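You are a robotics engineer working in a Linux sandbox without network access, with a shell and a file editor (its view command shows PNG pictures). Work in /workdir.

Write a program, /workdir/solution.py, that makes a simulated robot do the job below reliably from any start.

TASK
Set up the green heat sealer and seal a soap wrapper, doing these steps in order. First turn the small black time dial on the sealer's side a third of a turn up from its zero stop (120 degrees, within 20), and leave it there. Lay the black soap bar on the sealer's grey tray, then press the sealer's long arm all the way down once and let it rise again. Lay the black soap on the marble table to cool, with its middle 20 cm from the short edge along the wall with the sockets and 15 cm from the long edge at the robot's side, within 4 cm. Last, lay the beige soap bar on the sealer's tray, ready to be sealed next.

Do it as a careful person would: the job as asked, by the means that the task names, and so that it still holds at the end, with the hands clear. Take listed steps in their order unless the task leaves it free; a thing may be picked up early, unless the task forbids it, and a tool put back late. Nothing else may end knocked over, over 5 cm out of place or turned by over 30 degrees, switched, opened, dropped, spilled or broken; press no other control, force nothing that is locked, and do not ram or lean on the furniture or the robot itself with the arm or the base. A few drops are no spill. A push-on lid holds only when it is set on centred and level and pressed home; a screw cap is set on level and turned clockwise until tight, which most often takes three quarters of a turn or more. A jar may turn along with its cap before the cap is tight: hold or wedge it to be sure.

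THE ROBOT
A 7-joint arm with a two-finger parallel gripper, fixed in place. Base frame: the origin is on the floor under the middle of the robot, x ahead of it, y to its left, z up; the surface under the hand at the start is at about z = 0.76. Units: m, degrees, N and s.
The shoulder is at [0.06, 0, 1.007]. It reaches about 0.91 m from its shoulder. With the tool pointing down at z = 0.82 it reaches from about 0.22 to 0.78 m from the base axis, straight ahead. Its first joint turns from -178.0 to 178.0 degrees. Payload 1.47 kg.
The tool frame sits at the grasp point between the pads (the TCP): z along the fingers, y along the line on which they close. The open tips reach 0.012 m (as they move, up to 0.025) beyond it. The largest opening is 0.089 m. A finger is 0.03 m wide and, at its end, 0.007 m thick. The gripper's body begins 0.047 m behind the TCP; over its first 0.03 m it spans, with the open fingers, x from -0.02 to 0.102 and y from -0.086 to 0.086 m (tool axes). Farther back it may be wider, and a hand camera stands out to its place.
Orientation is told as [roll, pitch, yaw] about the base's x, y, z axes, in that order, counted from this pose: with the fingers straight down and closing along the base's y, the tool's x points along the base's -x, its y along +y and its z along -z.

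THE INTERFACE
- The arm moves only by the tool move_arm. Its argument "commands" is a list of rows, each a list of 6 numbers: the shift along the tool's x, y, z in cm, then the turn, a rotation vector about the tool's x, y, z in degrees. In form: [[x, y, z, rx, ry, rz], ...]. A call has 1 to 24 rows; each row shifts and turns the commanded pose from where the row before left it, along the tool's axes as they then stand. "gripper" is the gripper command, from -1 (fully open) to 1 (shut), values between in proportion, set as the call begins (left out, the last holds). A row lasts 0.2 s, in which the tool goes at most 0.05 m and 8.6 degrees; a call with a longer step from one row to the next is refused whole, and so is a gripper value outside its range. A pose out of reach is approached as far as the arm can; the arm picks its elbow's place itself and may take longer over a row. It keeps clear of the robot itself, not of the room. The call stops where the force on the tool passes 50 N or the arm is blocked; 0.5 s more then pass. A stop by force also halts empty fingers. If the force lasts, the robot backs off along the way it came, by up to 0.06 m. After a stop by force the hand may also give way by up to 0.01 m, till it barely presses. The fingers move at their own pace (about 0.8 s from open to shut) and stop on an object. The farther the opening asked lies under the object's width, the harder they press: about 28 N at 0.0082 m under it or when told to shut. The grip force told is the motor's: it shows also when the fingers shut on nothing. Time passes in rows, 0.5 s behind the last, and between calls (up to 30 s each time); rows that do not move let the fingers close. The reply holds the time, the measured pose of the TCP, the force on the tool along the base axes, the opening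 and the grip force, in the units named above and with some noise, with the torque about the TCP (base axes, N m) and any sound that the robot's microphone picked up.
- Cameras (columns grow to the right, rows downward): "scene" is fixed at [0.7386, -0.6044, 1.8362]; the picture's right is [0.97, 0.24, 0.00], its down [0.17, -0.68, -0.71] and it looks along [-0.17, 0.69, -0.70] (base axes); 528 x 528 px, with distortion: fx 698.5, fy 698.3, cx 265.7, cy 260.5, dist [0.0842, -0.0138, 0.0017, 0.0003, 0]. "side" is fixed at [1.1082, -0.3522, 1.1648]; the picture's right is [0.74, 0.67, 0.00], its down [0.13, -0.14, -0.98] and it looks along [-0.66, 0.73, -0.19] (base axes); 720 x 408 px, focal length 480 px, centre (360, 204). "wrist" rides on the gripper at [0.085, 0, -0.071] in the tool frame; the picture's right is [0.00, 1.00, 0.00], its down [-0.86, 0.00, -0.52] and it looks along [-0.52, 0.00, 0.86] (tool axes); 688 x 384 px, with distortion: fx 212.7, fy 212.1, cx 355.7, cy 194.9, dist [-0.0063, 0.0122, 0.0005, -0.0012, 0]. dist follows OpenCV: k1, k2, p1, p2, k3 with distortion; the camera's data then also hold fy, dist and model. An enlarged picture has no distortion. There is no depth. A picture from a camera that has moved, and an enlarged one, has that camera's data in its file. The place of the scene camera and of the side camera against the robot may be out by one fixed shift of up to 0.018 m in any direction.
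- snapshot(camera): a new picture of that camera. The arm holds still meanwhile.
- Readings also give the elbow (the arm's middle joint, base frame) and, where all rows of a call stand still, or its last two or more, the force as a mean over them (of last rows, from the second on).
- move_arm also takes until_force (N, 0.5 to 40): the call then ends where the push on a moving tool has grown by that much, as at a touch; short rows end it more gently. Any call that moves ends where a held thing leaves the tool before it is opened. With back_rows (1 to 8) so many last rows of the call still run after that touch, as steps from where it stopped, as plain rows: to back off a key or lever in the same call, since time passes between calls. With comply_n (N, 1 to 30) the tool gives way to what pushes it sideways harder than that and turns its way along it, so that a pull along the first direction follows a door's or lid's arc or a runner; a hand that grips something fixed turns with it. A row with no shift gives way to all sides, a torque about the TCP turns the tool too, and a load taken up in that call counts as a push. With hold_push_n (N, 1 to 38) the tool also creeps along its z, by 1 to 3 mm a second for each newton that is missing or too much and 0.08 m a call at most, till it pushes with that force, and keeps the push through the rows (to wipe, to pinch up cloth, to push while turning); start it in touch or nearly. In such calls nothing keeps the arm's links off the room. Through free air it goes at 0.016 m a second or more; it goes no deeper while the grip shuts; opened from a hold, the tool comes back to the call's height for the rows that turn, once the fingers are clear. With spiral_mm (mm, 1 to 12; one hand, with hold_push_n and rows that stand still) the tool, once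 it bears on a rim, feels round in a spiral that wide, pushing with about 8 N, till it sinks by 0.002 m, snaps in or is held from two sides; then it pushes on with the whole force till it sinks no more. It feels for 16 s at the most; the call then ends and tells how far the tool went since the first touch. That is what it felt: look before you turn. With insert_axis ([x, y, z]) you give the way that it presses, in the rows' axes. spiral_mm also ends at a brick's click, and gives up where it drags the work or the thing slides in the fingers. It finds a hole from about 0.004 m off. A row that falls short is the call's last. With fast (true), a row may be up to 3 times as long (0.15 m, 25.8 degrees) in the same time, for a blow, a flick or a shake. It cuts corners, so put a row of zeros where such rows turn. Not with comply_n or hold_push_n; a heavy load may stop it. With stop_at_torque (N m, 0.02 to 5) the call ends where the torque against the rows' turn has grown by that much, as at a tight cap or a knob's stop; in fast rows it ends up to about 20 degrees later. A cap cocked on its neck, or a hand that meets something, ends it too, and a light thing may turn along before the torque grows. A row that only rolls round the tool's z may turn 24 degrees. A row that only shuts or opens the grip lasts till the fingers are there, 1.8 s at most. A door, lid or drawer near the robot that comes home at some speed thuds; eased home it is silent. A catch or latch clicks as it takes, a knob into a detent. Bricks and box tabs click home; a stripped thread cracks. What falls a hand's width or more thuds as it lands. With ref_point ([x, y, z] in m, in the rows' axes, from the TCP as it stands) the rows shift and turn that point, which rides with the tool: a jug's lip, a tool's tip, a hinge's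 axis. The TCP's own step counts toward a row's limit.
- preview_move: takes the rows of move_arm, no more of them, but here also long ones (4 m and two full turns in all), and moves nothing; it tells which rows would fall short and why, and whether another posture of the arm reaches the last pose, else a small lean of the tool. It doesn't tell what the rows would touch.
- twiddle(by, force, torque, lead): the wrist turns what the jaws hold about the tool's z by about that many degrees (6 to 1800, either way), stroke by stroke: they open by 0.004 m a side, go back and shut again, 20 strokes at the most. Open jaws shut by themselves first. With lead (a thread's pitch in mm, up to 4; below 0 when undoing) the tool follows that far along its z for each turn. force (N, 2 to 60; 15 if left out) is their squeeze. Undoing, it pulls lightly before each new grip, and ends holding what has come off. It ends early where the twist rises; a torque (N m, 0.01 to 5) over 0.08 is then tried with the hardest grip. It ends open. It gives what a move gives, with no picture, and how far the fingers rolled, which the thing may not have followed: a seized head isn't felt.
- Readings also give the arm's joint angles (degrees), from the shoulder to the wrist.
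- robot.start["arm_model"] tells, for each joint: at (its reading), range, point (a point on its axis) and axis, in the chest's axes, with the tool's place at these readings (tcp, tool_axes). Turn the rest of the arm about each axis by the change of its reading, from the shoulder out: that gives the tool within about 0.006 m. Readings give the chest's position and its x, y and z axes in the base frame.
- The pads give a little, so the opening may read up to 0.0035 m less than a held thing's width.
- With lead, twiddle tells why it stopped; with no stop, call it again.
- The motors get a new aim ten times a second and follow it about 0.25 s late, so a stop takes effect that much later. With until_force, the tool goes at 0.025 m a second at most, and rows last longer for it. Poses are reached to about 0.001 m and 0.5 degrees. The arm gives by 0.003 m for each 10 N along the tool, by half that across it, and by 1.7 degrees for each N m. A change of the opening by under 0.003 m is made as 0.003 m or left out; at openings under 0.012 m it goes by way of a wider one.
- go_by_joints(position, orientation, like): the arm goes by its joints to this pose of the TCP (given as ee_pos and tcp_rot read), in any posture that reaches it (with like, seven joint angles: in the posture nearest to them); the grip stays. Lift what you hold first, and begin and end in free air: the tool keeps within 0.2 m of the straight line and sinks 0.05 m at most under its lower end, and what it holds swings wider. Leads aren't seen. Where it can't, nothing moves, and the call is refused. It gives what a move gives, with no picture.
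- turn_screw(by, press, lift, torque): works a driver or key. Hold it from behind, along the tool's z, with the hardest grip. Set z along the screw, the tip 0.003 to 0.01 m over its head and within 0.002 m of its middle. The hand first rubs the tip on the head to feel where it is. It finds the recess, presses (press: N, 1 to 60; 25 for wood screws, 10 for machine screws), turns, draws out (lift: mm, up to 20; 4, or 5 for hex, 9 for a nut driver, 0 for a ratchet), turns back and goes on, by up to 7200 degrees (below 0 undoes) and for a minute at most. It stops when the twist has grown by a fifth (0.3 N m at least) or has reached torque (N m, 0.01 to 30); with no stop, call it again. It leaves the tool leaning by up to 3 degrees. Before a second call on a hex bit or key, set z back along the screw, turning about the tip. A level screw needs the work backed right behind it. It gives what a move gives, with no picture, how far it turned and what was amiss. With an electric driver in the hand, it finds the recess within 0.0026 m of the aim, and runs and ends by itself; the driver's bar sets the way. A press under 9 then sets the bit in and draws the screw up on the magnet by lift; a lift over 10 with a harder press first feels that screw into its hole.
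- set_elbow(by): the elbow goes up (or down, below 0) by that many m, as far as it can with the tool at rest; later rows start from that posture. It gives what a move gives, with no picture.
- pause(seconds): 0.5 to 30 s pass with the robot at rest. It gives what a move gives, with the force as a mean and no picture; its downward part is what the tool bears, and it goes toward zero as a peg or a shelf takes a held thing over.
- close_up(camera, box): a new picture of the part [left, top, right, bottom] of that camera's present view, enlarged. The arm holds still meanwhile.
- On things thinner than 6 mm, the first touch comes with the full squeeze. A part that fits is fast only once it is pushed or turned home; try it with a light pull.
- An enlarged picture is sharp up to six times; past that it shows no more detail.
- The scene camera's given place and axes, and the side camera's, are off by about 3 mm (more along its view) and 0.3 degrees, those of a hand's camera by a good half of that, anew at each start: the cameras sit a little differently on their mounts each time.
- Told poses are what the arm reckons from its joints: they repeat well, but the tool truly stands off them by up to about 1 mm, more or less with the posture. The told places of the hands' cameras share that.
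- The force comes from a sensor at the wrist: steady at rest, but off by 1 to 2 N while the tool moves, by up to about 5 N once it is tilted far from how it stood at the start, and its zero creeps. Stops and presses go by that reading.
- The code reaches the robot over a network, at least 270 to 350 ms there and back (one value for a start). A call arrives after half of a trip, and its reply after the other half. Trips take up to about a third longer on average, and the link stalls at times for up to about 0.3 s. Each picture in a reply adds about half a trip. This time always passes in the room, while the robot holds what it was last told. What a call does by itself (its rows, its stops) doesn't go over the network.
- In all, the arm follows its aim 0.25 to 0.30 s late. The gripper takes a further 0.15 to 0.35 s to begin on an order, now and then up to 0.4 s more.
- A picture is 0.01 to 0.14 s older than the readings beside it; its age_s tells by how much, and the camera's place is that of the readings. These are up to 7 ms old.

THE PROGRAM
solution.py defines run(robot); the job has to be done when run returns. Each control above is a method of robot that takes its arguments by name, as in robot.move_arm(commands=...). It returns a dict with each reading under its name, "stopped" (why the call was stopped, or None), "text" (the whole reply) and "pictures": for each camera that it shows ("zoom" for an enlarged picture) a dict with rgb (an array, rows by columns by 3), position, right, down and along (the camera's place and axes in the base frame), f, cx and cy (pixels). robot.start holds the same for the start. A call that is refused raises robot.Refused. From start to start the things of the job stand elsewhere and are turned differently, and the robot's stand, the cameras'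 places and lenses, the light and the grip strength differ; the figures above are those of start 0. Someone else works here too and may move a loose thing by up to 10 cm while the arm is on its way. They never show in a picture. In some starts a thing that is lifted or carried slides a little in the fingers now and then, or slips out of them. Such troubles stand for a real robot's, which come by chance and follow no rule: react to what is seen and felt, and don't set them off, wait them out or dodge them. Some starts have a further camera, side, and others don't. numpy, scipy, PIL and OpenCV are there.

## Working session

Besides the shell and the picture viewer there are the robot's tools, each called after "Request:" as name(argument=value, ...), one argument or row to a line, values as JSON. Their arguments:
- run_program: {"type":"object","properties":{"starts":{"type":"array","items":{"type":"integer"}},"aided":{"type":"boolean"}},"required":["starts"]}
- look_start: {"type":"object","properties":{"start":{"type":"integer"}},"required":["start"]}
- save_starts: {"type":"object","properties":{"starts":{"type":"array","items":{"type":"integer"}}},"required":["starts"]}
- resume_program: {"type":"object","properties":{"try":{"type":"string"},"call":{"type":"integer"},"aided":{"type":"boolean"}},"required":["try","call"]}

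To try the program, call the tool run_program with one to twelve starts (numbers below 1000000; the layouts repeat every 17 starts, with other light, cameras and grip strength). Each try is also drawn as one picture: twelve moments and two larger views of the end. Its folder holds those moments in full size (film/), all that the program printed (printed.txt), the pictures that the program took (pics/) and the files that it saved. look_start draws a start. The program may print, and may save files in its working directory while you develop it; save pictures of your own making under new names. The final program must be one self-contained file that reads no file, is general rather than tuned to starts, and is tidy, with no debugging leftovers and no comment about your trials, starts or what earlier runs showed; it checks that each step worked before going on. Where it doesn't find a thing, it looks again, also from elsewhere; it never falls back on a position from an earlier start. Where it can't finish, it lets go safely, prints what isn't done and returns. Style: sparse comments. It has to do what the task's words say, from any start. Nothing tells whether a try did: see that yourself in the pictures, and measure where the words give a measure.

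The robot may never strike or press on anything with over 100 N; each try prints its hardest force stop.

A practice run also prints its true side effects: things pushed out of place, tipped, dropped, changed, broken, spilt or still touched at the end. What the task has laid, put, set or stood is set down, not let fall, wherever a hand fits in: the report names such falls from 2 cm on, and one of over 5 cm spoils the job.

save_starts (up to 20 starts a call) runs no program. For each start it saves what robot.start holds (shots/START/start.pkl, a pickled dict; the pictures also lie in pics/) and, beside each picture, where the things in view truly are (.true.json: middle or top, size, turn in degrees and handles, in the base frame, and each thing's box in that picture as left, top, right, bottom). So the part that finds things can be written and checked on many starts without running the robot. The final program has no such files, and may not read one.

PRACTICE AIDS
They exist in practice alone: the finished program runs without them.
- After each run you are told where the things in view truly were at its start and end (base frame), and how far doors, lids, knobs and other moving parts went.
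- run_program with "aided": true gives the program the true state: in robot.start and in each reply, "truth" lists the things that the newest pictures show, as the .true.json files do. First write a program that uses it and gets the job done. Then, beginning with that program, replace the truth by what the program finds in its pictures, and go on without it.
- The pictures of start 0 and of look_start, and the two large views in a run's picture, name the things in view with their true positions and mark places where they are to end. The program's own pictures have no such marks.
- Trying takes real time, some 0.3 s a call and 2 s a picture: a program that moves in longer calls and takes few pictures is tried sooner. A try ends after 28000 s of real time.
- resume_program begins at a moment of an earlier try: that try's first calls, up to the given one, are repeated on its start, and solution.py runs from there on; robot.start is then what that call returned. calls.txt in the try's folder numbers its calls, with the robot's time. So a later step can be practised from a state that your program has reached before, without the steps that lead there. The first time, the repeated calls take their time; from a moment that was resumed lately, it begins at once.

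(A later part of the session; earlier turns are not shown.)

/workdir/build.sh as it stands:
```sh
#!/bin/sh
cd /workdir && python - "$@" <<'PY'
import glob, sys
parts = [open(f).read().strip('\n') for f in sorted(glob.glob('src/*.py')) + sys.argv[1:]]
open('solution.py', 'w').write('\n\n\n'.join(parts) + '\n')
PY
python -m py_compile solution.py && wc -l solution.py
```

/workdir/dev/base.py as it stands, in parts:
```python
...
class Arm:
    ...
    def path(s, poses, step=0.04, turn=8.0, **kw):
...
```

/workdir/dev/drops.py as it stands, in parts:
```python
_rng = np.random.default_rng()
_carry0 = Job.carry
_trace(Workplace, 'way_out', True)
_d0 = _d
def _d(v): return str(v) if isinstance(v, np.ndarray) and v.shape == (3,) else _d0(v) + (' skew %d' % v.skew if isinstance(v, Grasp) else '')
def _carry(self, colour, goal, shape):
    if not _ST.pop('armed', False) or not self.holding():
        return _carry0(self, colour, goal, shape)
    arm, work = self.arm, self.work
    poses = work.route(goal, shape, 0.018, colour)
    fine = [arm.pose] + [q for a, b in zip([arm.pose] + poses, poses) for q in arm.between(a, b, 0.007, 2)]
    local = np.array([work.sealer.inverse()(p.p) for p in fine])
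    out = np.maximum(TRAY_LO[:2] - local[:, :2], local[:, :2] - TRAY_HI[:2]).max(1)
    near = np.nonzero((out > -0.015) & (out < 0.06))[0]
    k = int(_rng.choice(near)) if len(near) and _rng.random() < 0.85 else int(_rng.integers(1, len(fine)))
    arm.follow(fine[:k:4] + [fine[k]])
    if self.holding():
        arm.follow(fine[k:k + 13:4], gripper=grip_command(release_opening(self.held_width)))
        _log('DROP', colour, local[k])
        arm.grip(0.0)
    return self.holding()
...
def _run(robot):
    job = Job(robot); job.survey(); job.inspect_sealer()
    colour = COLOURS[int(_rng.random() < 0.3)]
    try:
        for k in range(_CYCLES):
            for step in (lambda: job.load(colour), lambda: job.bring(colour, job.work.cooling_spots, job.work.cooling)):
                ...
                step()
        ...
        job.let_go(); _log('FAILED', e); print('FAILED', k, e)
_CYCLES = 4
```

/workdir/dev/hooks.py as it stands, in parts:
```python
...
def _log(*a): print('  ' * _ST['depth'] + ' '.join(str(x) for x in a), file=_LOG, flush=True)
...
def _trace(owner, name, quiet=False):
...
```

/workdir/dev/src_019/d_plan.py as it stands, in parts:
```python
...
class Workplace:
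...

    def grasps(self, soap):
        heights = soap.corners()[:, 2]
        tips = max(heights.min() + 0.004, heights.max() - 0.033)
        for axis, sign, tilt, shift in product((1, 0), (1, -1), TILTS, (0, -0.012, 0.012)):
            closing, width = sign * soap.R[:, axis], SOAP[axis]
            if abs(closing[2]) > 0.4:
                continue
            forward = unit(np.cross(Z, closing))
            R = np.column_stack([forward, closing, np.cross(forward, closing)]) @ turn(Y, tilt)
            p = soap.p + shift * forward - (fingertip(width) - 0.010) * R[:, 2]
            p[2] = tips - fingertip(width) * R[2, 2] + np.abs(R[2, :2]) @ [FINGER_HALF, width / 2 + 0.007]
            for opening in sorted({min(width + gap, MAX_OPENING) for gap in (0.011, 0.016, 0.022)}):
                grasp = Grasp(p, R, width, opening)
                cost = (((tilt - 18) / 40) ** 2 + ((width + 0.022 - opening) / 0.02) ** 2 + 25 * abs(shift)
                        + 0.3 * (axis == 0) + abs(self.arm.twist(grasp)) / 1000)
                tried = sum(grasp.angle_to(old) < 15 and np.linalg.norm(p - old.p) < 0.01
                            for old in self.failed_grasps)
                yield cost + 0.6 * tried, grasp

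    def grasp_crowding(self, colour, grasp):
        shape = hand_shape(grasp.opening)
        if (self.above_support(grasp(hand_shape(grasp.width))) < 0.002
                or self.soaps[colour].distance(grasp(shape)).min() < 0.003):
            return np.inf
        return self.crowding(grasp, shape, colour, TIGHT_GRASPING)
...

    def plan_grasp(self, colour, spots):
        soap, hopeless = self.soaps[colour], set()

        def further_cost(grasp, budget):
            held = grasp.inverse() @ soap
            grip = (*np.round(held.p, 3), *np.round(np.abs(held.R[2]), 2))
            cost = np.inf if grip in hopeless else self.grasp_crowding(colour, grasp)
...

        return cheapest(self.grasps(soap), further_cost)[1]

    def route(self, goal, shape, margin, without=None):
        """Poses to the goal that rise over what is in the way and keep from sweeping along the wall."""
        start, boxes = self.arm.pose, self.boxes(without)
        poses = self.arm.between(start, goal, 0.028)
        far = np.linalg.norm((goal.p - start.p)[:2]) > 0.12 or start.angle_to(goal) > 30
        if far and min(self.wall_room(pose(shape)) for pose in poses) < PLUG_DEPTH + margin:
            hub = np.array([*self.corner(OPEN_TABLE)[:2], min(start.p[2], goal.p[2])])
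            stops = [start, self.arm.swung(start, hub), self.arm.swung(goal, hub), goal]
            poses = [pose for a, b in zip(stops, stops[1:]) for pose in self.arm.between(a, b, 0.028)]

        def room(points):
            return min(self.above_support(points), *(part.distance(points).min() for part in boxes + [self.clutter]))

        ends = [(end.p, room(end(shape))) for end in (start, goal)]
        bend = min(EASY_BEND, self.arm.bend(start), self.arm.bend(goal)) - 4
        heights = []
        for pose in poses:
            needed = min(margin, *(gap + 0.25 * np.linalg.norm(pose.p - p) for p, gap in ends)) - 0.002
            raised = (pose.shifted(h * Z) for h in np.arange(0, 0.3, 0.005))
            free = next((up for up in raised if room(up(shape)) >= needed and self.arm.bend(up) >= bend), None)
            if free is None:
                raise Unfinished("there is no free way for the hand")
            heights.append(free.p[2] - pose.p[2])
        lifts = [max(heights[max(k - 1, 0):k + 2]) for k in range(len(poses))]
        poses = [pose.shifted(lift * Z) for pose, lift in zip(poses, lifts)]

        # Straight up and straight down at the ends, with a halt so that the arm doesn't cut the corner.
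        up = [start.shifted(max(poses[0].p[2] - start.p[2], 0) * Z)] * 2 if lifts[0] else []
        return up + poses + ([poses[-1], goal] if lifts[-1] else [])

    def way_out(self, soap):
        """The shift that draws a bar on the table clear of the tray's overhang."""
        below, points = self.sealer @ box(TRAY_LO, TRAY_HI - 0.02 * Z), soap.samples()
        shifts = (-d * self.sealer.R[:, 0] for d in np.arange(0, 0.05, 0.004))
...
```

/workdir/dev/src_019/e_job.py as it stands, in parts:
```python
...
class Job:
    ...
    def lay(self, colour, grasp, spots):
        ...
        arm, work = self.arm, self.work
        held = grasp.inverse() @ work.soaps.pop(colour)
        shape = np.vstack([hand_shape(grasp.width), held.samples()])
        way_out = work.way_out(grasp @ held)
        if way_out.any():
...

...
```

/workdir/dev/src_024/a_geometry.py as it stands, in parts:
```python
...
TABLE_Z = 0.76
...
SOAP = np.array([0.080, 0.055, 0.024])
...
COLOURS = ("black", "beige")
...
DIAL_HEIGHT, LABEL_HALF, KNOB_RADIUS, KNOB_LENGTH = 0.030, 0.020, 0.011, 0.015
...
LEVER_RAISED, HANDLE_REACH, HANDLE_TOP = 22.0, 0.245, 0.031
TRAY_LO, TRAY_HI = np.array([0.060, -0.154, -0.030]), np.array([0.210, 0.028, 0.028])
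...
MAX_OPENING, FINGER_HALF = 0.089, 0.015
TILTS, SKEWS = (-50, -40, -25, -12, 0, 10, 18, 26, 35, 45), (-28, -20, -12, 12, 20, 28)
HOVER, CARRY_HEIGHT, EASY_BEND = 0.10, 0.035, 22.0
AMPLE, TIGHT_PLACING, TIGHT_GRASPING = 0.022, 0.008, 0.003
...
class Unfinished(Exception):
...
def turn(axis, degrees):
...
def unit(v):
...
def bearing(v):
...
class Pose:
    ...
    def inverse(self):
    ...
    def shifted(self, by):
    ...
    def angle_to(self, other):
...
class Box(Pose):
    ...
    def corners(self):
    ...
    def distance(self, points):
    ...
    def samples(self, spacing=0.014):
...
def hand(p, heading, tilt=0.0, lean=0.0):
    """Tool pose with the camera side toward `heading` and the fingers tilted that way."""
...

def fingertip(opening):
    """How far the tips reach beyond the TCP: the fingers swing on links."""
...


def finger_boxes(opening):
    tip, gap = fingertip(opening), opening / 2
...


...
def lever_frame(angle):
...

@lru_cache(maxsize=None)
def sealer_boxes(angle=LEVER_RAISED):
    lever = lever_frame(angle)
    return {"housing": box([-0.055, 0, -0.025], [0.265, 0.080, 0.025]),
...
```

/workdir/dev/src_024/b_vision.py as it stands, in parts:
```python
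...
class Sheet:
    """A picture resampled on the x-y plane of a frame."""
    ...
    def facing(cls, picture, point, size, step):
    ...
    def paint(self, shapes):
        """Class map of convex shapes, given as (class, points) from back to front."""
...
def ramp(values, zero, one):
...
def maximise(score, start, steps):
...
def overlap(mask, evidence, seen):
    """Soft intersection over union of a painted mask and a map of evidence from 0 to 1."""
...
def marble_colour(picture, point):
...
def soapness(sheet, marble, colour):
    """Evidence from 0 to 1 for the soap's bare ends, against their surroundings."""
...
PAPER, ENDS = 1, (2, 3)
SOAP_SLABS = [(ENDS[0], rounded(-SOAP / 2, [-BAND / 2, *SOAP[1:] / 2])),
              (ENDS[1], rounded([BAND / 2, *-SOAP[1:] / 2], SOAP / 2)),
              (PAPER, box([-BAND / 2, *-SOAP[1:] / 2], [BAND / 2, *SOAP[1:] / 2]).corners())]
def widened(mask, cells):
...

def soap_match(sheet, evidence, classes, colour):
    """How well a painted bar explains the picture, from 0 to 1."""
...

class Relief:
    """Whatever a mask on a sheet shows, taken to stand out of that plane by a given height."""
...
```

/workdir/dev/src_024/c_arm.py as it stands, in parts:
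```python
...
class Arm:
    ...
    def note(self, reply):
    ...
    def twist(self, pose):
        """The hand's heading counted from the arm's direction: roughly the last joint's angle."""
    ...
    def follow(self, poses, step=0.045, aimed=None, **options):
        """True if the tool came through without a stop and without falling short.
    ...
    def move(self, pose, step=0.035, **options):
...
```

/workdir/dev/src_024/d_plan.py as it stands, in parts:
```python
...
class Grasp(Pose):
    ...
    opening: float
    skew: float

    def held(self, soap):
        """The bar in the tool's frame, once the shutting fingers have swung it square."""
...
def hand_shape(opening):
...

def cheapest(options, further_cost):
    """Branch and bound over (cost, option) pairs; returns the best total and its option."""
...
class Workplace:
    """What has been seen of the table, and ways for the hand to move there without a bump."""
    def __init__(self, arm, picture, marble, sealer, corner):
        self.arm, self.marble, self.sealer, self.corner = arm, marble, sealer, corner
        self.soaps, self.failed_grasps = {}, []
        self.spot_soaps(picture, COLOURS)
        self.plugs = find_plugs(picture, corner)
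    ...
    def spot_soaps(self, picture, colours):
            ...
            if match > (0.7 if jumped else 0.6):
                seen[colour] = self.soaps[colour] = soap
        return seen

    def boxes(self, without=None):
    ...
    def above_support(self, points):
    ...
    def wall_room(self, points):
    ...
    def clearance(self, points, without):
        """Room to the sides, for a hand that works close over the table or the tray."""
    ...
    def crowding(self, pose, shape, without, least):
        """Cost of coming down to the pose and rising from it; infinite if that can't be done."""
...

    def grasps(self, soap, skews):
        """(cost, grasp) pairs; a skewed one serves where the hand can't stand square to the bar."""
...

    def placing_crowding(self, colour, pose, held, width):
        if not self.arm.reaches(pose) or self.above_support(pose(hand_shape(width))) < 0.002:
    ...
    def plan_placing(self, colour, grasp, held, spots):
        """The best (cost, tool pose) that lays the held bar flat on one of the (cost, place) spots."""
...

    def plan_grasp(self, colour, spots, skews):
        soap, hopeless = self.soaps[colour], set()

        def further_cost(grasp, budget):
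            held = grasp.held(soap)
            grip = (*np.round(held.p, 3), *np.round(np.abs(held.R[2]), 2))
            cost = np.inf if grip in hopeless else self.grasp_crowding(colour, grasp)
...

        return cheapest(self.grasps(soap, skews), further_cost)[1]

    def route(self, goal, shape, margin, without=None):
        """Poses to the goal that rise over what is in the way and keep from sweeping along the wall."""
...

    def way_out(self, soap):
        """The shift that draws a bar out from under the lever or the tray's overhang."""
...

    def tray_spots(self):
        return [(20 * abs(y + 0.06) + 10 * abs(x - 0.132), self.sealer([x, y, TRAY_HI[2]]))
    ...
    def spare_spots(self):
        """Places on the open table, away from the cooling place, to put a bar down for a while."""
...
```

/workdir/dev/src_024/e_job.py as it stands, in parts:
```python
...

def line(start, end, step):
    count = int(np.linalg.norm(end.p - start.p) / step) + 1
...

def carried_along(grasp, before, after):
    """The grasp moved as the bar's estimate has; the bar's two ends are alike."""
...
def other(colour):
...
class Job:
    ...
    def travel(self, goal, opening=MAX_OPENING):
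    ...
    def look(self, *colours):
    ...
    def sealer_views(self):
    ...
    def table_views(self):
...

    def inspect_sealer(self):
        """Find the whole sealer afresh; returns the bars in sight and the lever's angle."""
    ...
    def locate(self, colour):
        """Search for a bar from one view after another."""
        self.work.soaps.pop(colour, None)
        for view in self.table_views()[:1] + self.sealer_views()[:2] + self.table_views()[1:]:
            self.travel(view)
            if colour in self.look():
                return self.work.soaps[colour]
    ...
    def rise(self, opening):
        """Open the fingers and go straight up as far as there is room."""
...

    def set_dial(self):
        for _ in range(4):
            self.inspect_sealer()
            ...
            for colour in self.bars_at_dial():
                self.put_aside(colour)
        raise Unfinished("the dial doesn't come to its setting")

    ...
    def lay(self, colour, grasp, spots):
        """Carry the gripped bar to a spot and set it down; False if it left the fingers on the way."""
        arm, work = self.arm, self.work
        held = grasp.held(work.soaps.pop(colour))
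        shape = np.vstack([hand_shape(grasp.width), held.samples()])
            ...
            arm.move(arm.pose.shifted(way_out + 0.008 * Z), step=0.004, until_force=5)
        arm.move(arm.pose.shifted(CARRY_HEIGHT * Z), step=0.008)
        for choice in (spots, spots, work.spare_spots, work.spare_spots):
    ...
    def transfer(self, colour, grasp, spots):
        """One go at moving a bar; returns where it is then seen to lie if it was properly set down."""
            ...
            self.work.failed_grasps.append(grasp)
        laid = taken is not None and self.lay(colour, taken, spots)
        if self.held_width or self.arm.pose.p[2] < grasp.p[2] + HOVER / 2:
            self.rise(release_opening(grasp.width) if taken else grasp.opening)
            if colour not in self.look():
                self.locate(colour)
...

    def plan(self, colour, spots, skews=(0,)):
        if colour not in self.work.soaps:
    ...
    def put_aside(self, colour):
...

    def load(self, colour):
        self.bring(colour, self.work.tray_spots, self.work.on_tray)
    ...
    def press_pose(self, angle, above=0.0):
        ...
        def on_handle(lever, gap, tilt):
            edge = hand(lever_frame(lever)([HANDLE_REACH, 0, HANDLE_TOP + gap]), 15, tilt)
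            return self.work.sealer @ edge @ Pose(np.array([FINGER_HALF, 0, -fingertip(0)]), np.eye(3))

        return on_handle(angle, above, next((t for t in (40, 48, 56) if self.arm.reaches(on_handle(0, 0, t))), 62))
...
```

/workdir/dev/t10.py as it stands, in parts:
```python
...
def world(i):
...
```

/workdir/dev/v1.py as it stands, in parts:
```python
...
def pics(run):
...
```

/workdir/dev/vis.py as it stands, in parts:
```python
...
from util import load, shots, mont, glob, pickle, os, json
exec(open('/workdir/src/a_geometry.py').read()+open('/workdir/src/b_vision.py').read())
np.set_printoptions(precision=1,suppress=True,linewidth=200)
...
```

View /workdir/dev/m1.png

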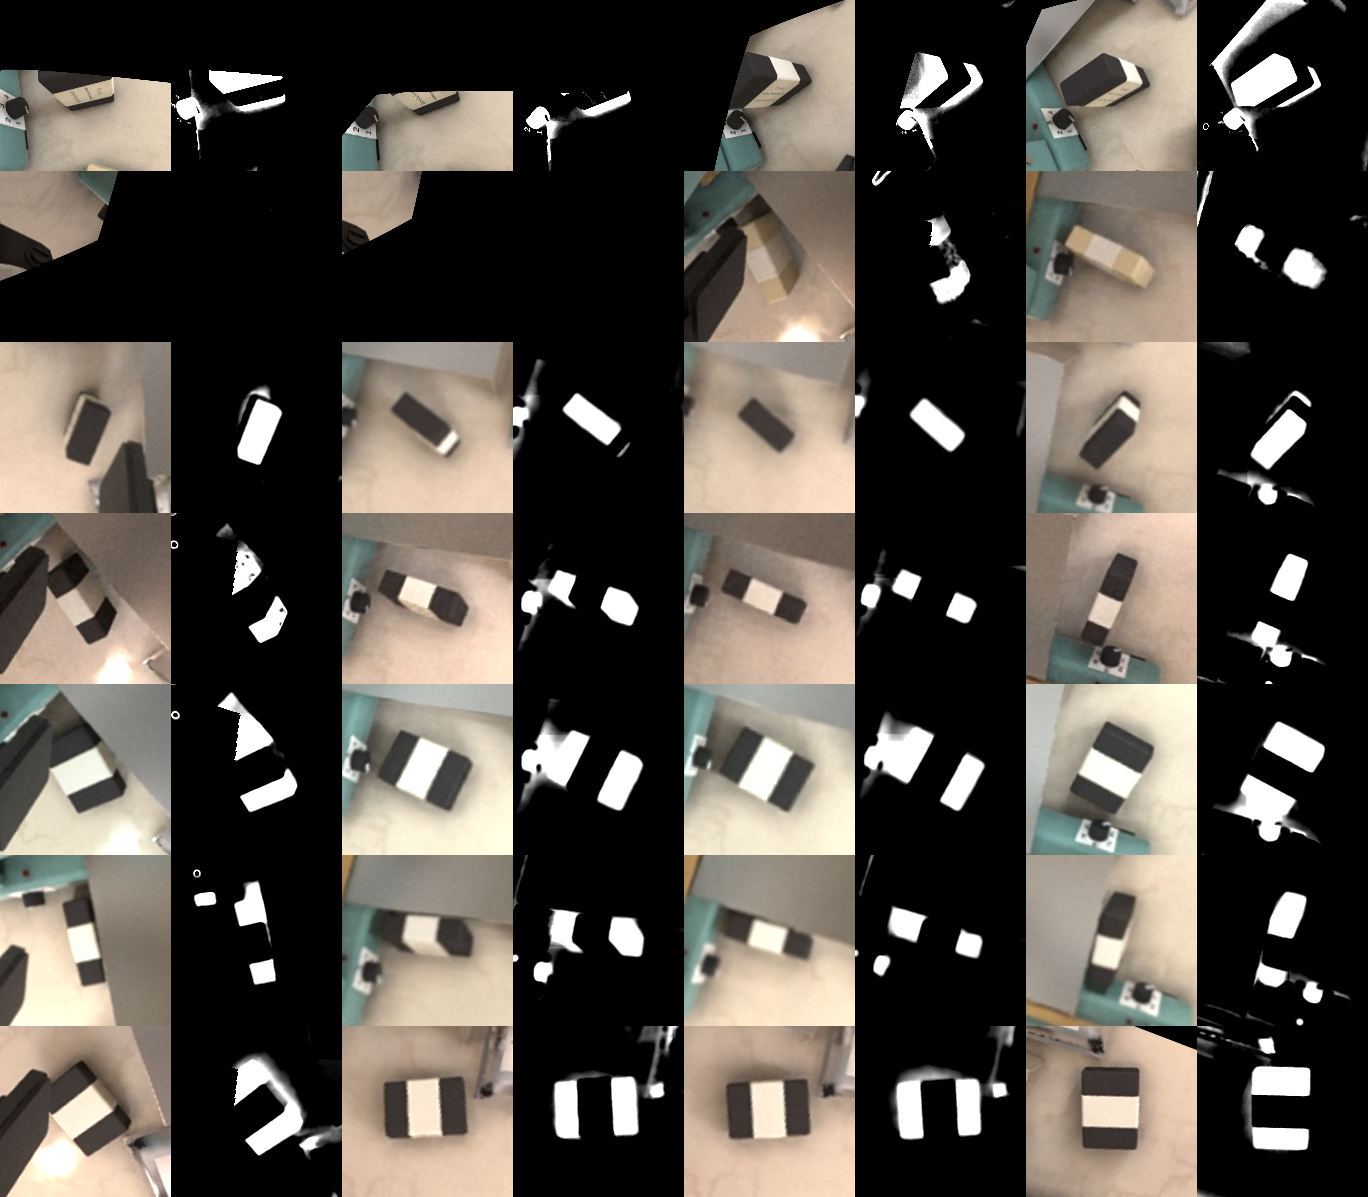

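```bash
cd /workdir && python - <<'EOF'
import re
s=open('src/b_vision.py').read()
a=s.index('def soap_match('); b=s.index('class Relief:')
new='''def painted_soap(sheet, pose):
    slabs = [(kind, pose(points)) for kind, points in SOAP_SLABS]
    return sheet.paint(sorted(slabs, key=lambda slab: -np.linalg.norm(slab[1].mean(0) - sheet.eye)))


def resting(p, R, floor):
    """The bar with its lowest corner on the floor."""
    return Box(np.array([*p[:2], floor + np.abs(R[2]) @ SOAP / 2]), R, SOAP / 2)


class SoapView:
    """The surroundings of a spot in a picture, to try poses of a bar against."""

    def __init__(self, picture, marble, colour, spot, covers, size=0.17, step=0.001):
        self.sheet, self.colour = Sheet.facing(picture, spot, size, step), colour
        self.evidence = soapness(self.sheet, marble, colour)
        self.uncovered = self.sheet.paint([(1, cover.corners()) for cover in covers]) == 0

    def fit(self, pose_of, steps):
        classes = painted_soap(self.sheet, pose_of(np.zeros(len(steps))))
        near = self.sheet.seen & self.uncovered & widened(classes, 15)
        evidence = self.evidence * self.alike(classes)
        v, _ = maximise(lambda v: overlap(painted_soap(self.sheet, pose_of(v)) > PAPER, evidence, near),
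                        np.zeros(len(steps)), steps)
        return pose_of(v)

    def alike(self, classes):
        """Tells a black end from the shadow beside it, which is lighter."""
        light, result = self.sheet.colours[..., 0], np.ones(classes.shape)
        for end in ENDS if self.colour == "black" else ():
            inside, near = (classes == end) & (self.evidence > 0.5), widened(classes == end, 15)
            if inside.any():
                result[near] = ramp(light[near] - np.percentile(light[inside], 60), TONE[0], TONE[1])
        return result

    def match(self, pose):
        """How well a pose explains the picture, from 0 to 1, and whether the band shows print."""
        whole, light = painted_soap(self.sheet, pose), self.sheet.colours[..., 0]
        valid = self.sheet.seen & self.uncovered
        classes, evidence = whole * valid, self.evidence * self.alike(whole)
        bare, paper = classes > PAPER, classes == PAPER
        ends = [evidence[classes == end] for end in ENDS]
        if paper.sum() < 150 or not bare.any() or any(end.sum() < 0.24 * end.size for end in ends):
            return 0.0, False
        shown = np.count_nonzero(whole * self.sheet.seen) / np.count_nonzero(whole)
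        match = overlap(bare, evidence, valid & widened(whole, 6)) * ramp(shown, 0.6, 0.9)
        match *= ramp(np.count_nonzero(classes) / np.count_nonzero(whole), 0.4, 0.6)
        contrast = np.median(light[paper]) - np.median(light[bare])
        if self.colour != "black":
            return match * ramp(contrast, -0.3, -0.1), True
        ink = cv2.morphologyEx(light, cv2.MORPH_BLACKHAT, np.ones((11, 11), np.uint8))[~widened(~paper, 6)]
        return match * ramp(contrast, 0.3, 0.6), ink.size > 0 and np.percentile(ink, 85) > 0.02


'''
open('dev/draft_vision.py','w').write(new)
EOF
cat > dev/items2.py <<'EOF'
"""Pictures with the true place of the dropped bar: (run, file, colour, centre, yaw, tilt, sealer pivot, p, R, w)."""
import sys,re; sys.path.insert(0,'/workdir/dev')
from v1 import *
out=[]
for run in sorted(sum([glob.glob('/workdir/runs/%s_start*'%a) for a in sys.argv[1:]],[])):
    if not os.path.exists(run+'/log.pkl'): continue
    L=pickle.load(open(run+'/log.pkl','rb')); fs=sorted(f for f in glob.glob(run+'/pics/*.png') if '/000_' not in f)
    if len(fs)!=len(L): print('skip',run,len(fs),len(L)); continue
    log=open(run+'/dev.log').read(); m=re.search(r'DROP (\w+)',log)
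    if not m: continue
    colour=m.group(1); pivot=[t for t in L[0][1] if t['name']=='sealer time dial'][0]['pivot']
    bars=[t for t in L[0][1] if t['name']=='soap bar']; oth=np.array(bars[-1 if colour=='black' else 0]['centre'])
    for f,(name,truth,p,R,w) in zip(fs,L):
        bars=[t for t in truth if t['name']=='soap bar']; mine=None
        if len(bars)==2: mine=bars[colour=='beige']; oth=np.array(bars[colour=='black']['centre'])
        elif bars and np.linalg.norm(np.array(bars[0]['centre'])-oth)>0.01: mine=bars[0]
        if mine and name=='snapshot': out.append(dict(run=run,f=f,first=fs[0],first_pose=L[0][2:],colour=colour,centre=np.array(mine['centre']),yaw=mine['yaw'],tilt=mine['tilt'],z=mine['foot_top_z'],pivot=pivot,pose=(p,R,w)))
pickle.dump(out,open('/workdir/dev/items2.pkl','wb'))
import collections; print(len(out),collections.Counter((o['colour'],o['tilt'],round(o['centre'][2],2)) for o in out).most_common(30))
EOF
python dev/items2.py 025
```

```text
268 [(('black', 0, np.float64(0.77)), 122), (('black', 0, np.float64(0.83)), 59), (('black', 90, np.float64(0.79)), 18), (('black', 90, np.float64(0.8)), 13), (('beige', 0, np.float64(0.83)), 12), (('black', 180, np.float64(0.77)), 12), (('beige', 0, np.float64(0.77)), 9), (('black', 0, np.float64(0.86)), 6), (('black', 0, np.float64(0.81)), 5), (('black', 2, np.float64(0.77)), 4), (('beige', 90, np.float64(0.79)), 2), (('black', 1, np.float64(0.86)), 1), (('beige', 0, np.float64(0.86)), 1), (('beige', 0, np.float64(0.81)), 1), (('black', 2, np.float64(0.86)), 1), (('black', 0, np.float64(0.87)), 1), (('black', 0, np.float64(0.8)), 1)]
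```

```bash
cd /workdir && python - <<'EOF'
def sub(path, pairs):
    s=open(path).read()
    for a,b in pairs:
        assert s.count(a)==1,(path,a,s.count(a))
        s=s.replace(a,b)
    open(path,'w').write(s)
def between(path,a,b):
    s=open(path).read(); i=s.index(a); return s[i:s.index(b,i)]
sub('src/a_geometry.py',[("TILTS, SKEWS = (-50, -40, -25, -12, 0, 10, 18, 26, 35, 45), (-28, -20, -12, 12, 20, 28)","TILTS = (-25, -12, 0, 10, 18, 26, 35, 45)"),
("def fingertip(opening):", '''def fingertip(opening):'''),
("def finger_boxes(opening):", '''def by_tip_edge(pose):
    """Tool pose with the lower edge of the shut, tilted fingertips where the TCP was."""
    return pose @ Pose(np.array([FINGER_HALF, 0, -fingertip(0)]), np.eye(3))


def finger_boxes(opening):''')])
p='src/d_plan.py'
sub(p,[(between(p,"    skew: float\n","\n\n@lru_cache"),""),
("        self.soaps, self.failed_grasps = {}, []\n","        self.soaps, self.expected, self.failed_grasps = {}, {}, []\n"),
("                seen[colour] = self.soaps[colour] = soap\n","                seen[colour] = self.soaps[colour] = soap\n                self.expected[colour] = soap.p\n"),
(between(p,"    def grasps(self, soap, skews):","    def placing_crowding"),'''    def grasps(self, soap):
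        heights = soap.corners()[:, 2]
        tips = max(heights.min() + 0.004, heights.max() - 0.033)
        for axis, sign, tilt, shift in product((1, 0), (1, -1), TILTS, (0, -0.012, 0.012)):
            closing, width = sign * soap.R[:, axis], SOAP[axis]
            forward = unit(np.cross(Z, closing))
            R = np.column_stack([forward, closing, np.cross(forward, closing)]) @ turn(Y, tilt)
            p = soap.p + shift * forward - (fingertip(width) - 0.010) * R[:, 2]
            p[2] = tips - fingertip(width) * R[2, 2] + np.abs(R[2, :2]) @ [FINGER_HALF, width / 2 + 0.007]
            for opening in sorted({min(width + gap, MAX_OPENING) for gap in (0.011, 0.016, 0.022)}):
                grasp = Grasp(p, R, width, opening)
                cost = (((tilt - 18) / 40) ** 2 + ((width + 0.022 - opening) / 0.02) ** 2 + 25 * abs(shift)
                        + 0.3 * (axis == 0) + abs(self.arm.twist(grasp)) / 1000)
                tried = sum(grasp.angle_to(old) < 15 and np.linalg.norm(p - old.p) < 0.01
                            for old in self.failed_grasps)
                yield cost + 0.6 * tried, grasp

    def grasp_crowding(self, colour, grasp):
        soap, shape = self.soaps[colour], hand_shape(grasp.opening)
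        if self.above_support(grasp(hand_shape(grasp.width))) < 0.002 or soap.distance(grasp(shape)).min() < 0.003:
            return np.inf
        return self.crowding(grasp, shape, colour, TIGHT_GRASPING)

'''),
("    def plan_grasp(self, colour, spots, skews):\n        soap, hopeless = self.soaps[colour], set()\n",
 '''    def plan_grasp(self, colour, spots):
        """None if the bar isn't lying flat, free to be lifted and within the hand's reach."""
        soap, hopeless = self.soaps[colour], set()
        if standing(soap) or min(self.clearance(soap.samples() + h * Z, colour) for h in (0.008, 0.06)) < 0.004:
            return None
'''),
("            held = grasp.held(soap)\n","            held = grasp.inverse() @ soap\n"),
("        return cheapest(self.grasps(soap, skews), further_cost)[1]\n",'''        return cheapest(self.grasps(soap), further_cost)[1]

    def ways_out(self, colour):
        """(cost, shift) pairs that take a bar toward free room, a standing one best across its broad face."""
        soap = self.soaps[colour]
        points, raised = soap.samples(), soap.p[2] > self.sealer(TRAY_HI)[2]
        least = min(self.clearance(points, colour), 0.002) - 0.002
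        for length, angle in product((0.04, 0.07), range(0, 360, 15)):
            way = turn(Z, angle) @ X
            end = soap.p + length * way
            if np.linalg.norm((end - self.tray_spots()[0][1])[:2]) < 0.04 if raised else self.corner.inverse()(end)[0] > 0.1:
                rooms = [self.clearance(points + k * length * way, colour) for k in (0.15, 0.4, 0.7, 1.0)]
                if min(rooms) > least:
                    yield -25 * np.minimum(rooms, 0.04).mean() - abs(way @ soap.R[:, 2]) / 2, length * way

    def plan_nudge(self, colour):
        """Where the shut fingertips come down, on a bar or behind a standing one, and their shift from there."""
        soap, shape, options = self.soaps[colour], hand_shape(0.0), []
        corners = soap.corners()
        crest = corners[corners[:, 2] > corners[:, 2].max() - 0.012].mean(0)
        contacts = ((0.0, -0.035), (0.0, -0.05), (0.8, 0.0)) if standing(soap) else ((0.0, 0.012), (0.2, 0.0))
        for (cost, shift), (extra, ahead) in product(self.ways_out(colour), contacts):
            for heading, tilt in product(range(-90, 91, 30), (12, 25, 40)):
                start = by_tip_edge(hand(crest + ahead * unit(shift) - 0.012 * Z, heading, tilt))
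                options.append((cost + extra + abs(heading) / 600 + tilt / 100 - 2 * ahead, (start, shift, ahead < 0)))

        def further_cost(option, _):
            start, shift, behind = option
            path = np.vstack([start(shape) + k * shift for k in (0, 0.5, 1)])
            if self.above_support(path) < 0.004 or behind and soap.distance(start(shape)).min() < 0.006:
                return np.inf
            return max(self.crowding(start.shifted(k * shift), shape, colour, TIGHT_GRASPING) for k in (0, 1))

        return cheapest(options, further_cost)[1]
'''),
(between(p,"    def way_out(self, soap):","    def tray_spots"),""),
("def cheapest(options, further_cost):",'''def standing(soap):
    return abs(soap.R[2, 2]) < 0.93


def cheapest(options, further_cost):'''),
])
p='src/e_job.py'
sub(p,[(between(p,"        held = grasp.held(work.soaps.pop(colour))","        arm.move(arm.pose.shifted(CARRY_HEIGHT * Z), step=0.008)"),
'''        held = grasp.inverse() @ work.soaps.pop(colour)
        shape = np.vstack([hand_shape(grasp.width), held.samples()])
'''),
("        laid = taken is not None and self.lay(colour, taken, spots)\n","        laid = taken is not None and self.lay(colour, taken, spots)\n        if taken:\n            self.work.expected[colour] = self.arm.pose.p\n"),
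(between(p,"    def plan(self, colour, spots, skews=(0,)):","    def load(self"),'''    def nudge(self, colour):
        """Slide a hemmed-in bar free or tip a standing one over; False if the fingers can't get at it."""
        arm, work = self.arm, self.work
        plan = work.plan_nudge(colour)
        if plan is None:
            return False
        start, shift, _ = plan
        self.travel(start.shifted(HOVER * Z), 0.0)
        if arm.move(start.shifted(0.022 * Z), step=0.006, until_force=4):
            arm.move(start, step=0.0015, until_force=3)
        pressed = arm.pose.shifted(-0.0015 * Z)
        arm.follow([pressed] + line(pressed, pressed.shifted(shift), 0.005), until_force=25)
        work.expected[colour] = work.soaps.pop(colour).p + shift
        self.rise(0.0)
        self.locate(colour)
        return True

    def plan(self, colour, spots):
        if colour not in self.work.soaps:
            self.locate(colour)
        return self.work.plan_grasp(colour, spots())

    def clear_away(self, colour):
        """One go at getting a bar onto the open table; False if there is no way to."""
        grasp = self.plan(colour, self.work.spare_spots)
        if grasp is None:
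            return self.nudge(colour)
        self.transfer(colour, grasp, self.work.spare_spots)
        return True

    def bring(self, colour, spots, in_place):
        for _ in range(14):
            grasp = self.plan(colour, spots)
            if grasp is None:
                neighbour = self.work.soaps.get(other(colour))
                taken = neighbour is not None and neighbour.distance(spots()[0][1]) < 0.075
                if not any(self.clear_away(which) for which in (colour, other(colour))[::-1 if taken else 1]):
                    break
                continue
            soap = self.transfer(colour, grasp, spots)
            if soap and in_place(soap):
                return
        raise Unfinished(f"the {colour} soap doesn't get to its place")

'''),
("                self.put_aside(colour)\n        raise Unfinished(\"the dial","                self.clear_away(colour)\n        raise Unfinished(\"the dial"),
("    def set_dial(self):\n        for _ in range(4):","    def set_dial(self):\n        for _ in range(6):"),
('''            edge = hand(lever_frame(lever)([HANDLE_REACH, 0, HANDLE_TOP + gap]), 15, tilt)
            return self.work.sealer @ edge @ Pose(np.array([FINGER_HALF, 0, -fingertip(0)]), np.eye(3))
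''','''            spot = lever_frame(lever)([HANDLE_REACH, 0, HANDLE_TOP + gap])
            return self.work.sealer @ by_tip_edge(hand(spot, 15, tilt))
'''),
("    def inspect_sealer(self):",'''    def close_views(self, place):
        """Slanting views of a place, which show a bar's sides as well as its top."""
        below = np.array([*place[:2], TABLE_Z])
        views = [hand(below + offset, 0, tilt)
                 for offset, tilt in (([-0.09, -0.11, 0.22], 25), ([-0.16, -0.02, 0.17], 42))]
        return [view for view in views if self.work.crowding(view, hand_shape(MAX_OPENING), None, 0.015) < np.inf]

    def inspect_sealer(self):'''),
('''        self.work.soaps.pop(colour, None)
        for view in self.table_views()[:1] + self.sealer_views()[:2] + self.table_views()[1:]:
''','''        self.work.soaps.pop(colour, None)
        near = self.close_views(self.work.expected[colour]) if colour in self.work.expected else []
        for view in near + self.table_views()[:1] + self.sealer_views()[:2] + self.table_views()[1:]:
'''),
])
EOF
cat > dev/truthy.py <<'EOF'
# true poses in place of vision for the bars, and the close views after every drop
def _true_box(t):
    c = np.array(t['centre']); h = t['foot_top_z'][1] - t['foot_top_z'][0]
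    R = np.eye(3) if h < 0.034 else turn(Y, 90) if h > 0.075 else turn(X, 90) if t['tilt'] > 80 and t['tilt'] < 100 else turn(X, 45)
    return Box(c, turn(Z, t['yaw'] + (_END_YAW if h > 0.075 else 0)) @ R, SOAP / 2)
_END_YAW = 0
_LAST = {}
def _spot(self, picture, colours):
    bars = [t for t in _PICS[-1][1] if t['name'] == 'soap bar']; seen = {}
    for k, t in enumerate(bars):
        c = COLOURS[k] if len(bars) == 2 else min(_LAST, key=lambda c: np.linalg.norm(_LAST[c] - t['centre']) > 0.003 if c != _ST.get('colour') else 0.5)
        _LAST[c] = np.array(t['centre'])
        if c in colours:
            seen[c] = self.soaps[c] = _true_box(t); self.expected[c] = seen[c].p
    return seen
Workplace.spot_soaps = _spot
_transfer0 = Job.transfer
def _transfer(self, colour, grasp, spots):
    _ST['colour'] = colour; n = _ST.get('drops', 0)
    r = _transfer0(self, colour, grasp, spots)
    if _ST.get('drops', 0) > n:
        for view in self.close_views(self.work.expected[colour] + _rng.normal(0, 0.02, 3)):
            self.travel(view); self.look()
    return r
Job.transfer = _transfer
_trace(Workplace, 'plan_nudge', True)
EOF
python - <<'EOF'
s=open('/workdir/dev/drops.py').read()
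s=s.replace("_trace(Workplace, 'way_out', True)\n","").replace(" + (' skew %d' % v.skew if isinstance(v, Grasp) else '')","")
s=s.replace("        _log('DROP', colour, local[k])\n","        _log('DROP', colour, local[k]); _ST['drops'] = _ST.get('drops', 0) + 1\n")
s=s.replace("(out > -0.015) & (out < 0.06)","(out > 0.0) & (out < 0.055)").replace("_rng.random() < 0.85","_rng.random() < 0.92").replace("_rng.random() < 0.3","_rng.random() < 0.5")
open('/workdir/dev/drops.py','w').write(s)
EOF
cat > dev/w4.py <<'EOF'
import sys; sys.path.insert(0,'/workdir/dev')
from v1 import *
# which way does the true yaw point for a bar on end?
for i,spot,yaw in ((1,(0.608,0.215,0.8),169),(3,(0.625,0.201,0.8),-39)):
    P=pics(f'/workdir/runs/025_start{i}'); ks=sorted(P); marble=S.marble_colour(P[ks[0]][0],[0.42,0.03,0.76]); pic=P[ks[-1 if i==1 else -3]][0]
    sh=S.Sheet.facing(pic,np.array(spot),0.17,0.001); ev=S.soapness(sh,marble,'black')
    for a in (0,90):
        T=S.Pose(np.array(spot),S.turn(S.Z,yaw+a)@S.turn(S.Y,90)); cl=sh.paint(sorted([(kind,T(p)) for kind,p in S.SOAP_SLABS],key=lambda s:-np.linalg.norm(s[1].mean(0)-sh.eye)))
        print(i,a,round(S.overlap(cl>1,ev,S.widened(cl,6)),2))
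EOF
python dev/w4.py
```

```text
1 0 0.76
1 90 0.37
3 0 0.69
3 90 0.33
```

```bash
cd /workdir && cat > dev/n1.py <<'EOF'
import os; os.environ['OMP_NUM_THREADS']='1'; os.environ['OPENBLAS_NUM_THREADS']='1'
import sys; sys.path.insert(0,'/workdir/dev')
from t10 import *
from multiprocessing import Pool
W={i:world(i) for i in (1,4,7,8,10,12)}; S0={i:dict(W[i].soaps) for i in W}
ST={'flat':np.eye(3),'edge':turn(X,90),'end':turn(Y,90)}
def sweep(w,poses,shape):
    d=(1,'')
    for a,e in zip(poses,poses[1:]):
        for p in w.arm.between(a,e,0.006,3):
            pts=p(shape); local=w.sealer.inverse()(pts)
            d=min([d,(w.wall_room(pts),'wall'),(w.plugs.distance(pts).min(),'plug')]+[(part.distance(local).min(),k) for k,part in sealer_boxes().items()])
    return d
def trial(seed):
    rng=np.random.default_rng(seed); i=list(W)[seed%len(W)]; w=W[i]; w.soaps=dict(S0[i]); col='black'
    zone=rng.choice(['nook','nook','hinge','tray']); st=rng.choice(['flat','flat','edge','end'] if zone!='tray' else ['flat']*5+['edge'])
    while True:
        R=turn(Z,rng.uniform(0,360))@ST[st]; h=np.abs(R[2])@SOAP/2
        xy={'nook':lambda:(rng.uniform(-0.03,0.075),rng.uniform(-0.17,-0.02)),'hinge':lambda:(rng.uniform(-0.12,-0.02),rng.uniform(-0.06,0.08)),'tray':lambda:(rng.uniform(0.065,0.2),rng.uniform(-0.15,0.02))}[zone]()
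        b=Box(w.sealer([*xy,h+(TRAY_HI[2] if zone=='tray' else -DIAL_HEIGHT)]),R,SOAP/2); pts=b.samples(0.007)
        parts=[p for k,p in zip(list(sealer_boxes())+['o'],w.boxes(col)) if not(zone=='tray' and k=='tray')]
        if min(p.distance(pts).min() for p in parts)>0.001 and w.clutter.distance(pts).min()>0.002: break
    w.soaps[col]=b; note=[]; spots=w.cooling_spots if zone=='tray' else w.tray_spots; t0=time.time()
    for _ in range(5):
        g=w.plan_grasp(col,spots()) or w.plan_grasp(col,w.spare_spots())
        if g:
            held=g.inverse()@w.soaps[col]; shape=np.vstack([hand_shape(g.width),held.samples()]); w.arm.pose=g.shifted(CARRY_HEIGHT*Z)
            pl=w.plan_placing(col,g,held,spots())[1] or w.plan_placing(col,g,held,w.spare_spots())[1]
            try: d=sweep(w,[g.shifted(0.006*Z),w.arm.pose]+w.route(pl.shifted(CARRY_HEIGHT*Z),shape,0.018,col),shape)
            except Unfinished: d=(-1,'noroute')
            note.append('grip' if d[0]>0.002 else 'HIT %s %.3f'%(d[1],d[0])); break
        pl=w.plan_nudge(col)
        if pl is None: note.append('NOPLAN ways=%d'%len(list(w.ways_out(col)))); break
        start,shift,behind=pl; s=w.soaps[col]; note.append('%s%d/%d'%('B' if behind else 'T',bearing(shift),1000*np.linalg.norm(shift)))
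        w.arm.pose=hand([0.47,0.03,1.1],0,15)
        try: d=sweep(w,[w.arm.pose]+w.route(start.shifted(HOVER*Z),hand_shape(0.0),0.03)+[start,start.shifted(shift),start.shifted(shift+CARRY_HEIGHT*Z)],hand_shape(0.0))
        except Unfinished: d=(-1,'noroute')
        if d[0]<0.002: note.append('HIT %s %.3f'%(d[1],d[0]))
        if standing(s) and abs(unit(shift)@s.R[:,2])>0.6:
            n=s.R[:,2]*np.sign(shift@s.R[:,2]); hh=np.abs(s.R[2])@SOAP/2
            w.soaps[col]=Box(s.p+n*(hh+0.012)-(hh-0.012)*Z,turn(np.cross(Z,n),90)@s.R,SOAP/2)
        else: w.soaps[col]=s.shifted(shift)
    return seed,i,zone,st,np.round(xy,3),round(bearing(R[:,1]))%180,note,round(time.time()-t0,1)
if __name__=='__main__':
    with Pool(2) as P: R=P.map(trial,range(int(sys.argv[1]),int(sys.argv[2])),4)
    import collections
    print(collections.Counter((r[2],r[3],len(r[6])) for r in R if r[6][-1]=='grip')); print('time',np.percentile([r[7] for r in R],[50,90,100]))
    for r in R:
        if r[6][-1]!='grip' or any('HIT' in n for n in r[6]) or len(r[6])>3: print(*r)
EOF
timeout 550 python dev/n1.py 0 160 2>&1 | sed 's/np.str_//g'
```

```text
Counter({(('tray'), ('flat'), 1): 28, (('nook'), ('edge'), 2): 16, (('hinge'), ('flat'), 1): 14, (('nook'), ('flat'), 1): 11, (('nook'), ('end'), 2): 11, (('nook'), ('flat'), 2): 9, (('hinge'), ('end'), 2): 8, (('nook'), ('edge'), 3): 8, (('hinge'), ('flat'), 2): 7, (('hinge'), ('edge'), 2): 7, (('nook'), ('end'), 3): 7, (('tray'), ('edge'), 2): 5, (('hinge'), ('end'), 3): 5, (('tray'), ('flat'), 2): 3, (('hinge'), ('edge'), 3): 2, (('tray'), ('edge'), 3): 2, (('hinge'), ('edge'), 4): 1})
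time [1.   2.81 5.2 ]
9 8 nook end [ 0.033 -0.053] 13 ['B150/40', 'NOPLAN ways=48'] 2.2
11 12 nook flat [ 0.07  -0.077] 137 ['NOPLAN ways=41'] 0.4
14 7 nook end [ 0.044 -0.041] 40 ['B150/40', 'NOPLAN ways=48'] 2.7
36 1 nook flat [ 0.064 -0.109] 53 ['NOPLAN ways=48'] 0.5
38 7 nook flat [ 0.046 -0.075] 0 ['NOPLAN ways=23'] 0.3
41 12 hinge end [-0.107  0.056] 6 ['B89/40', 'NOPLAN ways=21'] 2.7
43 4 hinge edge [-0.078  0.003] 5 ['B150/70', 'HIT cheeks -0.006', 'grip'] 4.0
45 8 tray flat [ 0.168 -0.012] 100 ['NOPLAN ways=10'] 0.5
53 12 tray flat [ 0.2   -0.019] 159 ['HIT lever -0.006'] 0.3
73 4 tray flat [ 0.179 -0.027] 151 ['HIT lever -0.000'] 0.2
81 8 nook flat [ 0.066 -0.078] 166 ['NOPLAN ways=43'] 0.4
84 1 hinge edge [-0.082 -0.002] 168 ['B119/70', 'HIT cheeks -0.003', 'T119/70', 'grip'] 2.4
102 1 nook flat [ 0.057 -0.125] 121 ['NOPLAN ways=48'] 0.5
124 10 tray flat [ 0.196 -0.023] 13 ['NOPLAN ways=8'] 0.5
128 7 hinge edge [-0.069 -0.002] 33 ['NOPLAN ways=14'] 1.0
133 4 hinge end [-0.084  0.021] 94 ['B135/70', 'HIT cheeks 0.002', 'grip'] 2.8
142 10 nook flat [ 0.065 -0.136] 7 ['NOPLAN ways=48'] 0.5
153 8 hinge end [-0.109  0.06 ] 106 ['B59/40', 'NOPLAN ways=48'] 4.7
157 4 nook flat [ 0.06  -0.071] 169 ['NOPLAN ways=41'] 0.4
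```

```bash
cd /workdir && cat > dev/ed.py <<'EOF'
def sub(path, pairs):
    s=open(path).read()
    for a,b in pairs:
        assert s.count(a)==1,(path,a,s.count(a))
        s=s.replace(a,b)
    open(path,'w').write(s)
def between(path,a,b):
    s=open(path).read(); i=s.index(a); return s[i:s.index(b,i)]
EOF
python - <<'EOF'
import sys; sys.path.insert(0,'/workdir/dev')
from ed import *
p='/workdir/src/d_plan.py'
sub(p,[(between(p,"    def ways_out(self, colour):","    def route("),'''    def ways_out(self, colour):
        """(cost, shift) pairs that take a bar toward free room, a standing one best across its broad face."""
        soap, tray = self.soaps[colour], self.tray_spots()[0][1]
        points = soap.samples()
        fall, least = np.ptp(points[:, 2]) - SOAP[2], min(self.clearance(points, colour), 0.002) - 0.002
        for length, angle in product((0.04, 0.07), range(0, 360, 15)):
            way = turn(Z, angle) @ X
            end = soap.p + length * way
            if np.linalg.norm(end - tray) < 0.05 if soap.p[2] > tray[2] else self.corner.inverse()(end)[0] > 0.1:
                rooms = [self.clearance(points + d * way, colour) for d in np.linspace(0.008, length + fall, 5)]
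                if min(rooms) > least:
                    yield -40 * np.minimum(rooms, 0.04).mean() - abs(way @ soap.R[:, 2]) / 2, length * way

    def plan_nudge(self, colour):
        """Where the shut fingertips come down, on a bar or behind a standing one, and their shift from there."""
        soap, shape, options = self.soaps[colour], hand_shape(0.0), []
        corners = soap.corners()
        crest = corners[corners[:, 2] > corners[:, 2].max() - 0.012].mean(0) - 0.012 * Z
        hands = [(abs(heading) / 600 + tilt / 100, by_tip_edge(hand(crest, heading, tilt)))
                 for heading, tilt in product(range(-90, 91, 30), (12, 25, 40, 55))]
        across = [soap.R @ [x, y, 0] for x, y in product((-0.03, 0, 0.03), (-0.018, 0, 0.018))]
        for cost, shift in sorted(self.ways_out(colour), key=lambda pair: pair[0])[:8]:
            way = unit(shift)
            contacts = ([(0.0, -0.035 * way, True), (0.1, -0.05 * way, True), (0.8, 0 * way, False)] if standing(soap)
                        else [(12 * np.linalg.norm(offset - 0.012 * way), offset, False) for offset in across])
            options += [(cost + extra + more, (start.shifted(offset), shift + behind * 0.02 * way, behind))
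                        for (extra, offset, behind), (more, start) in product(contacts, hands)]

        def further_cost(option, budget):
            start, shift, behind = option
            cost = np.inf if behind and soap.distance(start(shape)).min() < 0.006 else 0.0
            for pose in line(start.shifted(shift), start, 0.02)[::-1] + [start.shifted(shift)]:
                if cost >= budget or self.above_support(pose(shape)) < 0.004:
                    return np.inf
                cost = max(cost, self.crowding(pose, shape, colour, TIGHT_GRASPING))
            return cost

        return cheapest(options, further_cost)[1]

'''),
('''        if standing(soap) or min(self.clearance(soap.samples() + h * Z, colour) for h in (0.008, 0.06)) < 0.004:
            return None
''','''        if not self.liftable(colour):
            return None
'''),
("    def plan_grasp(self, colour, spots):\n        \"\"\"None if the bar isn't lying flat, free to be lifted and within the hand's reach.\"\"\"\n",'''    def liftable(self, colour):
        """Lying about flat, and neither under the tray's overhang nor close to the lever."""
        soap = self.soaps[colour]
        points = soap.samples() + 0.008 * Z
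        by_lever = soap.p[2] > self.sealer(TRAY_HI)[2] and self.sealer.inverse()(points)[:, 1].max() > 0
        return not standing(soap) and not by_lever and self.clearance(points, colour) > 0.004

    def plan_grasp(self, colour, spots):
''')])
p='/workdir/src/e_job.py'
ln=between(p,"def line(start, end, step):","def carried_along")
sub(p,[(ln,"")])
sub('/workdir/src/a_geometry.py',[("def fingertip(opening):",ln+"def fingertip(opening):")])
s=open('/workdir/dev/n1.py').read()
s=s.replace("['nook','nook','hinge','tray']","sys.argv[3:]")
open('/workdir/dev/n1.py','w').write(s)
EOF
timeout 570 python dev/n1.py 0 200 nook nook hinge tray tray 2>&1 | sed 's/np.str_//g'
```

```text
Counter({(('tray'), ('flat'), 1): 53, (('tray'), ('flat'), 2): 15, (('hinge'), ('end'), 2): 14, (('nook'), ('edge'), 2): 14, (('hinge'), ('edge'), 2): 12, (('hinge'), ('flat'), 1): 12, (('nook'), ('flat'), 2): 12, (('nook'), ('flat'), 1): 12, (('tray'), ('edge'), 2): 11, (('nook'), ('end'), 2): 10, (('nook'), ('end'), 3): 7, (('tray'), ('edge'), 3): 7, (('hinge'), ('flat'), 2): 6, (('nook'), ('edge'), 3): 6, (('hinge'), ('edge'), 4): 1, (('nook'), ('end'), 4): 1, (('hinge'), ('edge'), 3): 1, (('hinge'), ('end'), 3): 1, (('nook'), ('flat'), 3): 1})
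time [0.7 1.8 3.2]
6 1 hinge edge [-0.083 -0.008] 34 ['T135/70', 'B180/90', 'T135/70', 'grip'] 2.3
11 12 nook flat [ 0.07  -0.077] 137 ['NOPLAN ways=41'] 0.3
14 7 nook end [ 0.044 -0.041] 40 ['B-165/60', 'T-90/40', 'T-149/70', 'grip'] 2.0
81 8 nook flat [ 0.066 -0.078] 166 ['NOPLAN ways=43'] 0.3
157 4 nook flat [ 0.06  -0.071] 169 ['NOPLAN ways=41'] 0.3
196 10 nook end [ 0.046 -0.031] 60 ['B-165/90', 'NOPLAN ways=48'] 1.5
```

```bash
cd /workdir && sed -i 's/^_CYCLES = 4/_CYCLES = 3/' dev/drops.py && ./build.sh dev/hooks.py dev/drops.py dev/truthy.py && cat > dev/dbrief.py <<'EOF'
import sys,glob,re
tot=[0,0]
for d in sorted(glob.glob('/workdir/runs/%s_start*'%sys.argv[1]),key=lambda s:int(s.split('start')[-1])):
    L=open(d+'/dev.log').read().split('\n'); out=[]; want=False; colour=None
    for l in L:
        s=l.strip()
        if s.startswith('DROP'): colour=s.split()[1]; out.append('\n   D-'+colour[:2]); want=True; tot[0]+=1
        elif s.startswith('> nudge'): out.append('NUDGE')
        elif s.startswith('< plan_nudge'): out.append('none' if s.endswith('None') else '%s%s'%('B' if s.endswith('True)') else 'T',re.search(r', (\[.*\])',s).group(1).replace(' ','')[:-3]+']')); want=True
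        elif want and s.startswith('#') and 'snapshot' in s:
            tr=[t for t in eval(s.split('snapshot')[1]) if t[0]=='soap bar']
            if tr: t=tr[colour=='beige'] if len(tr)==2 else tr[0]; out.append('%s(%.3f,%.3f,%.3f y%d t%d)'%(s.split()[0],*t[1],t[2],t[3])); want=False
        elif s.startswith('> clear_away'): out.append('away-'+s.split()[2][:2])
        elif s.startswith('> locate'): out.append('loc')
        elif s.startswith('> pick'): out.append('pick')
        elif s.startswith('< pick'): out.append('ok')
        elif s.startswith(('FAILED','Traceback')): out.append(s); tot[1]+=1
        if s.startswith('#') and ('stopped' in s or 'short' in s) and 'as much as was asked' not in s and 'left the' not in s: out.append('[%s %s]'%(s.split()[0],s.split(']')[-1].strip()[:60]))
    txt=' '.join(out).split('\n')
    keep=[t for t in txt[1:] if len(sys.argv)>2 or 'NUDGE' in t or 'FAILED' in t or '[' in t or t.count('pick')>t.count('ok') or 'away' in t]
    print(d.split('/')[-1],len(txt)-1,'drops',*['\n'+k for k in keep])
print('drops, failures',tot)
EOF
```

```text
1456 solution.py
```

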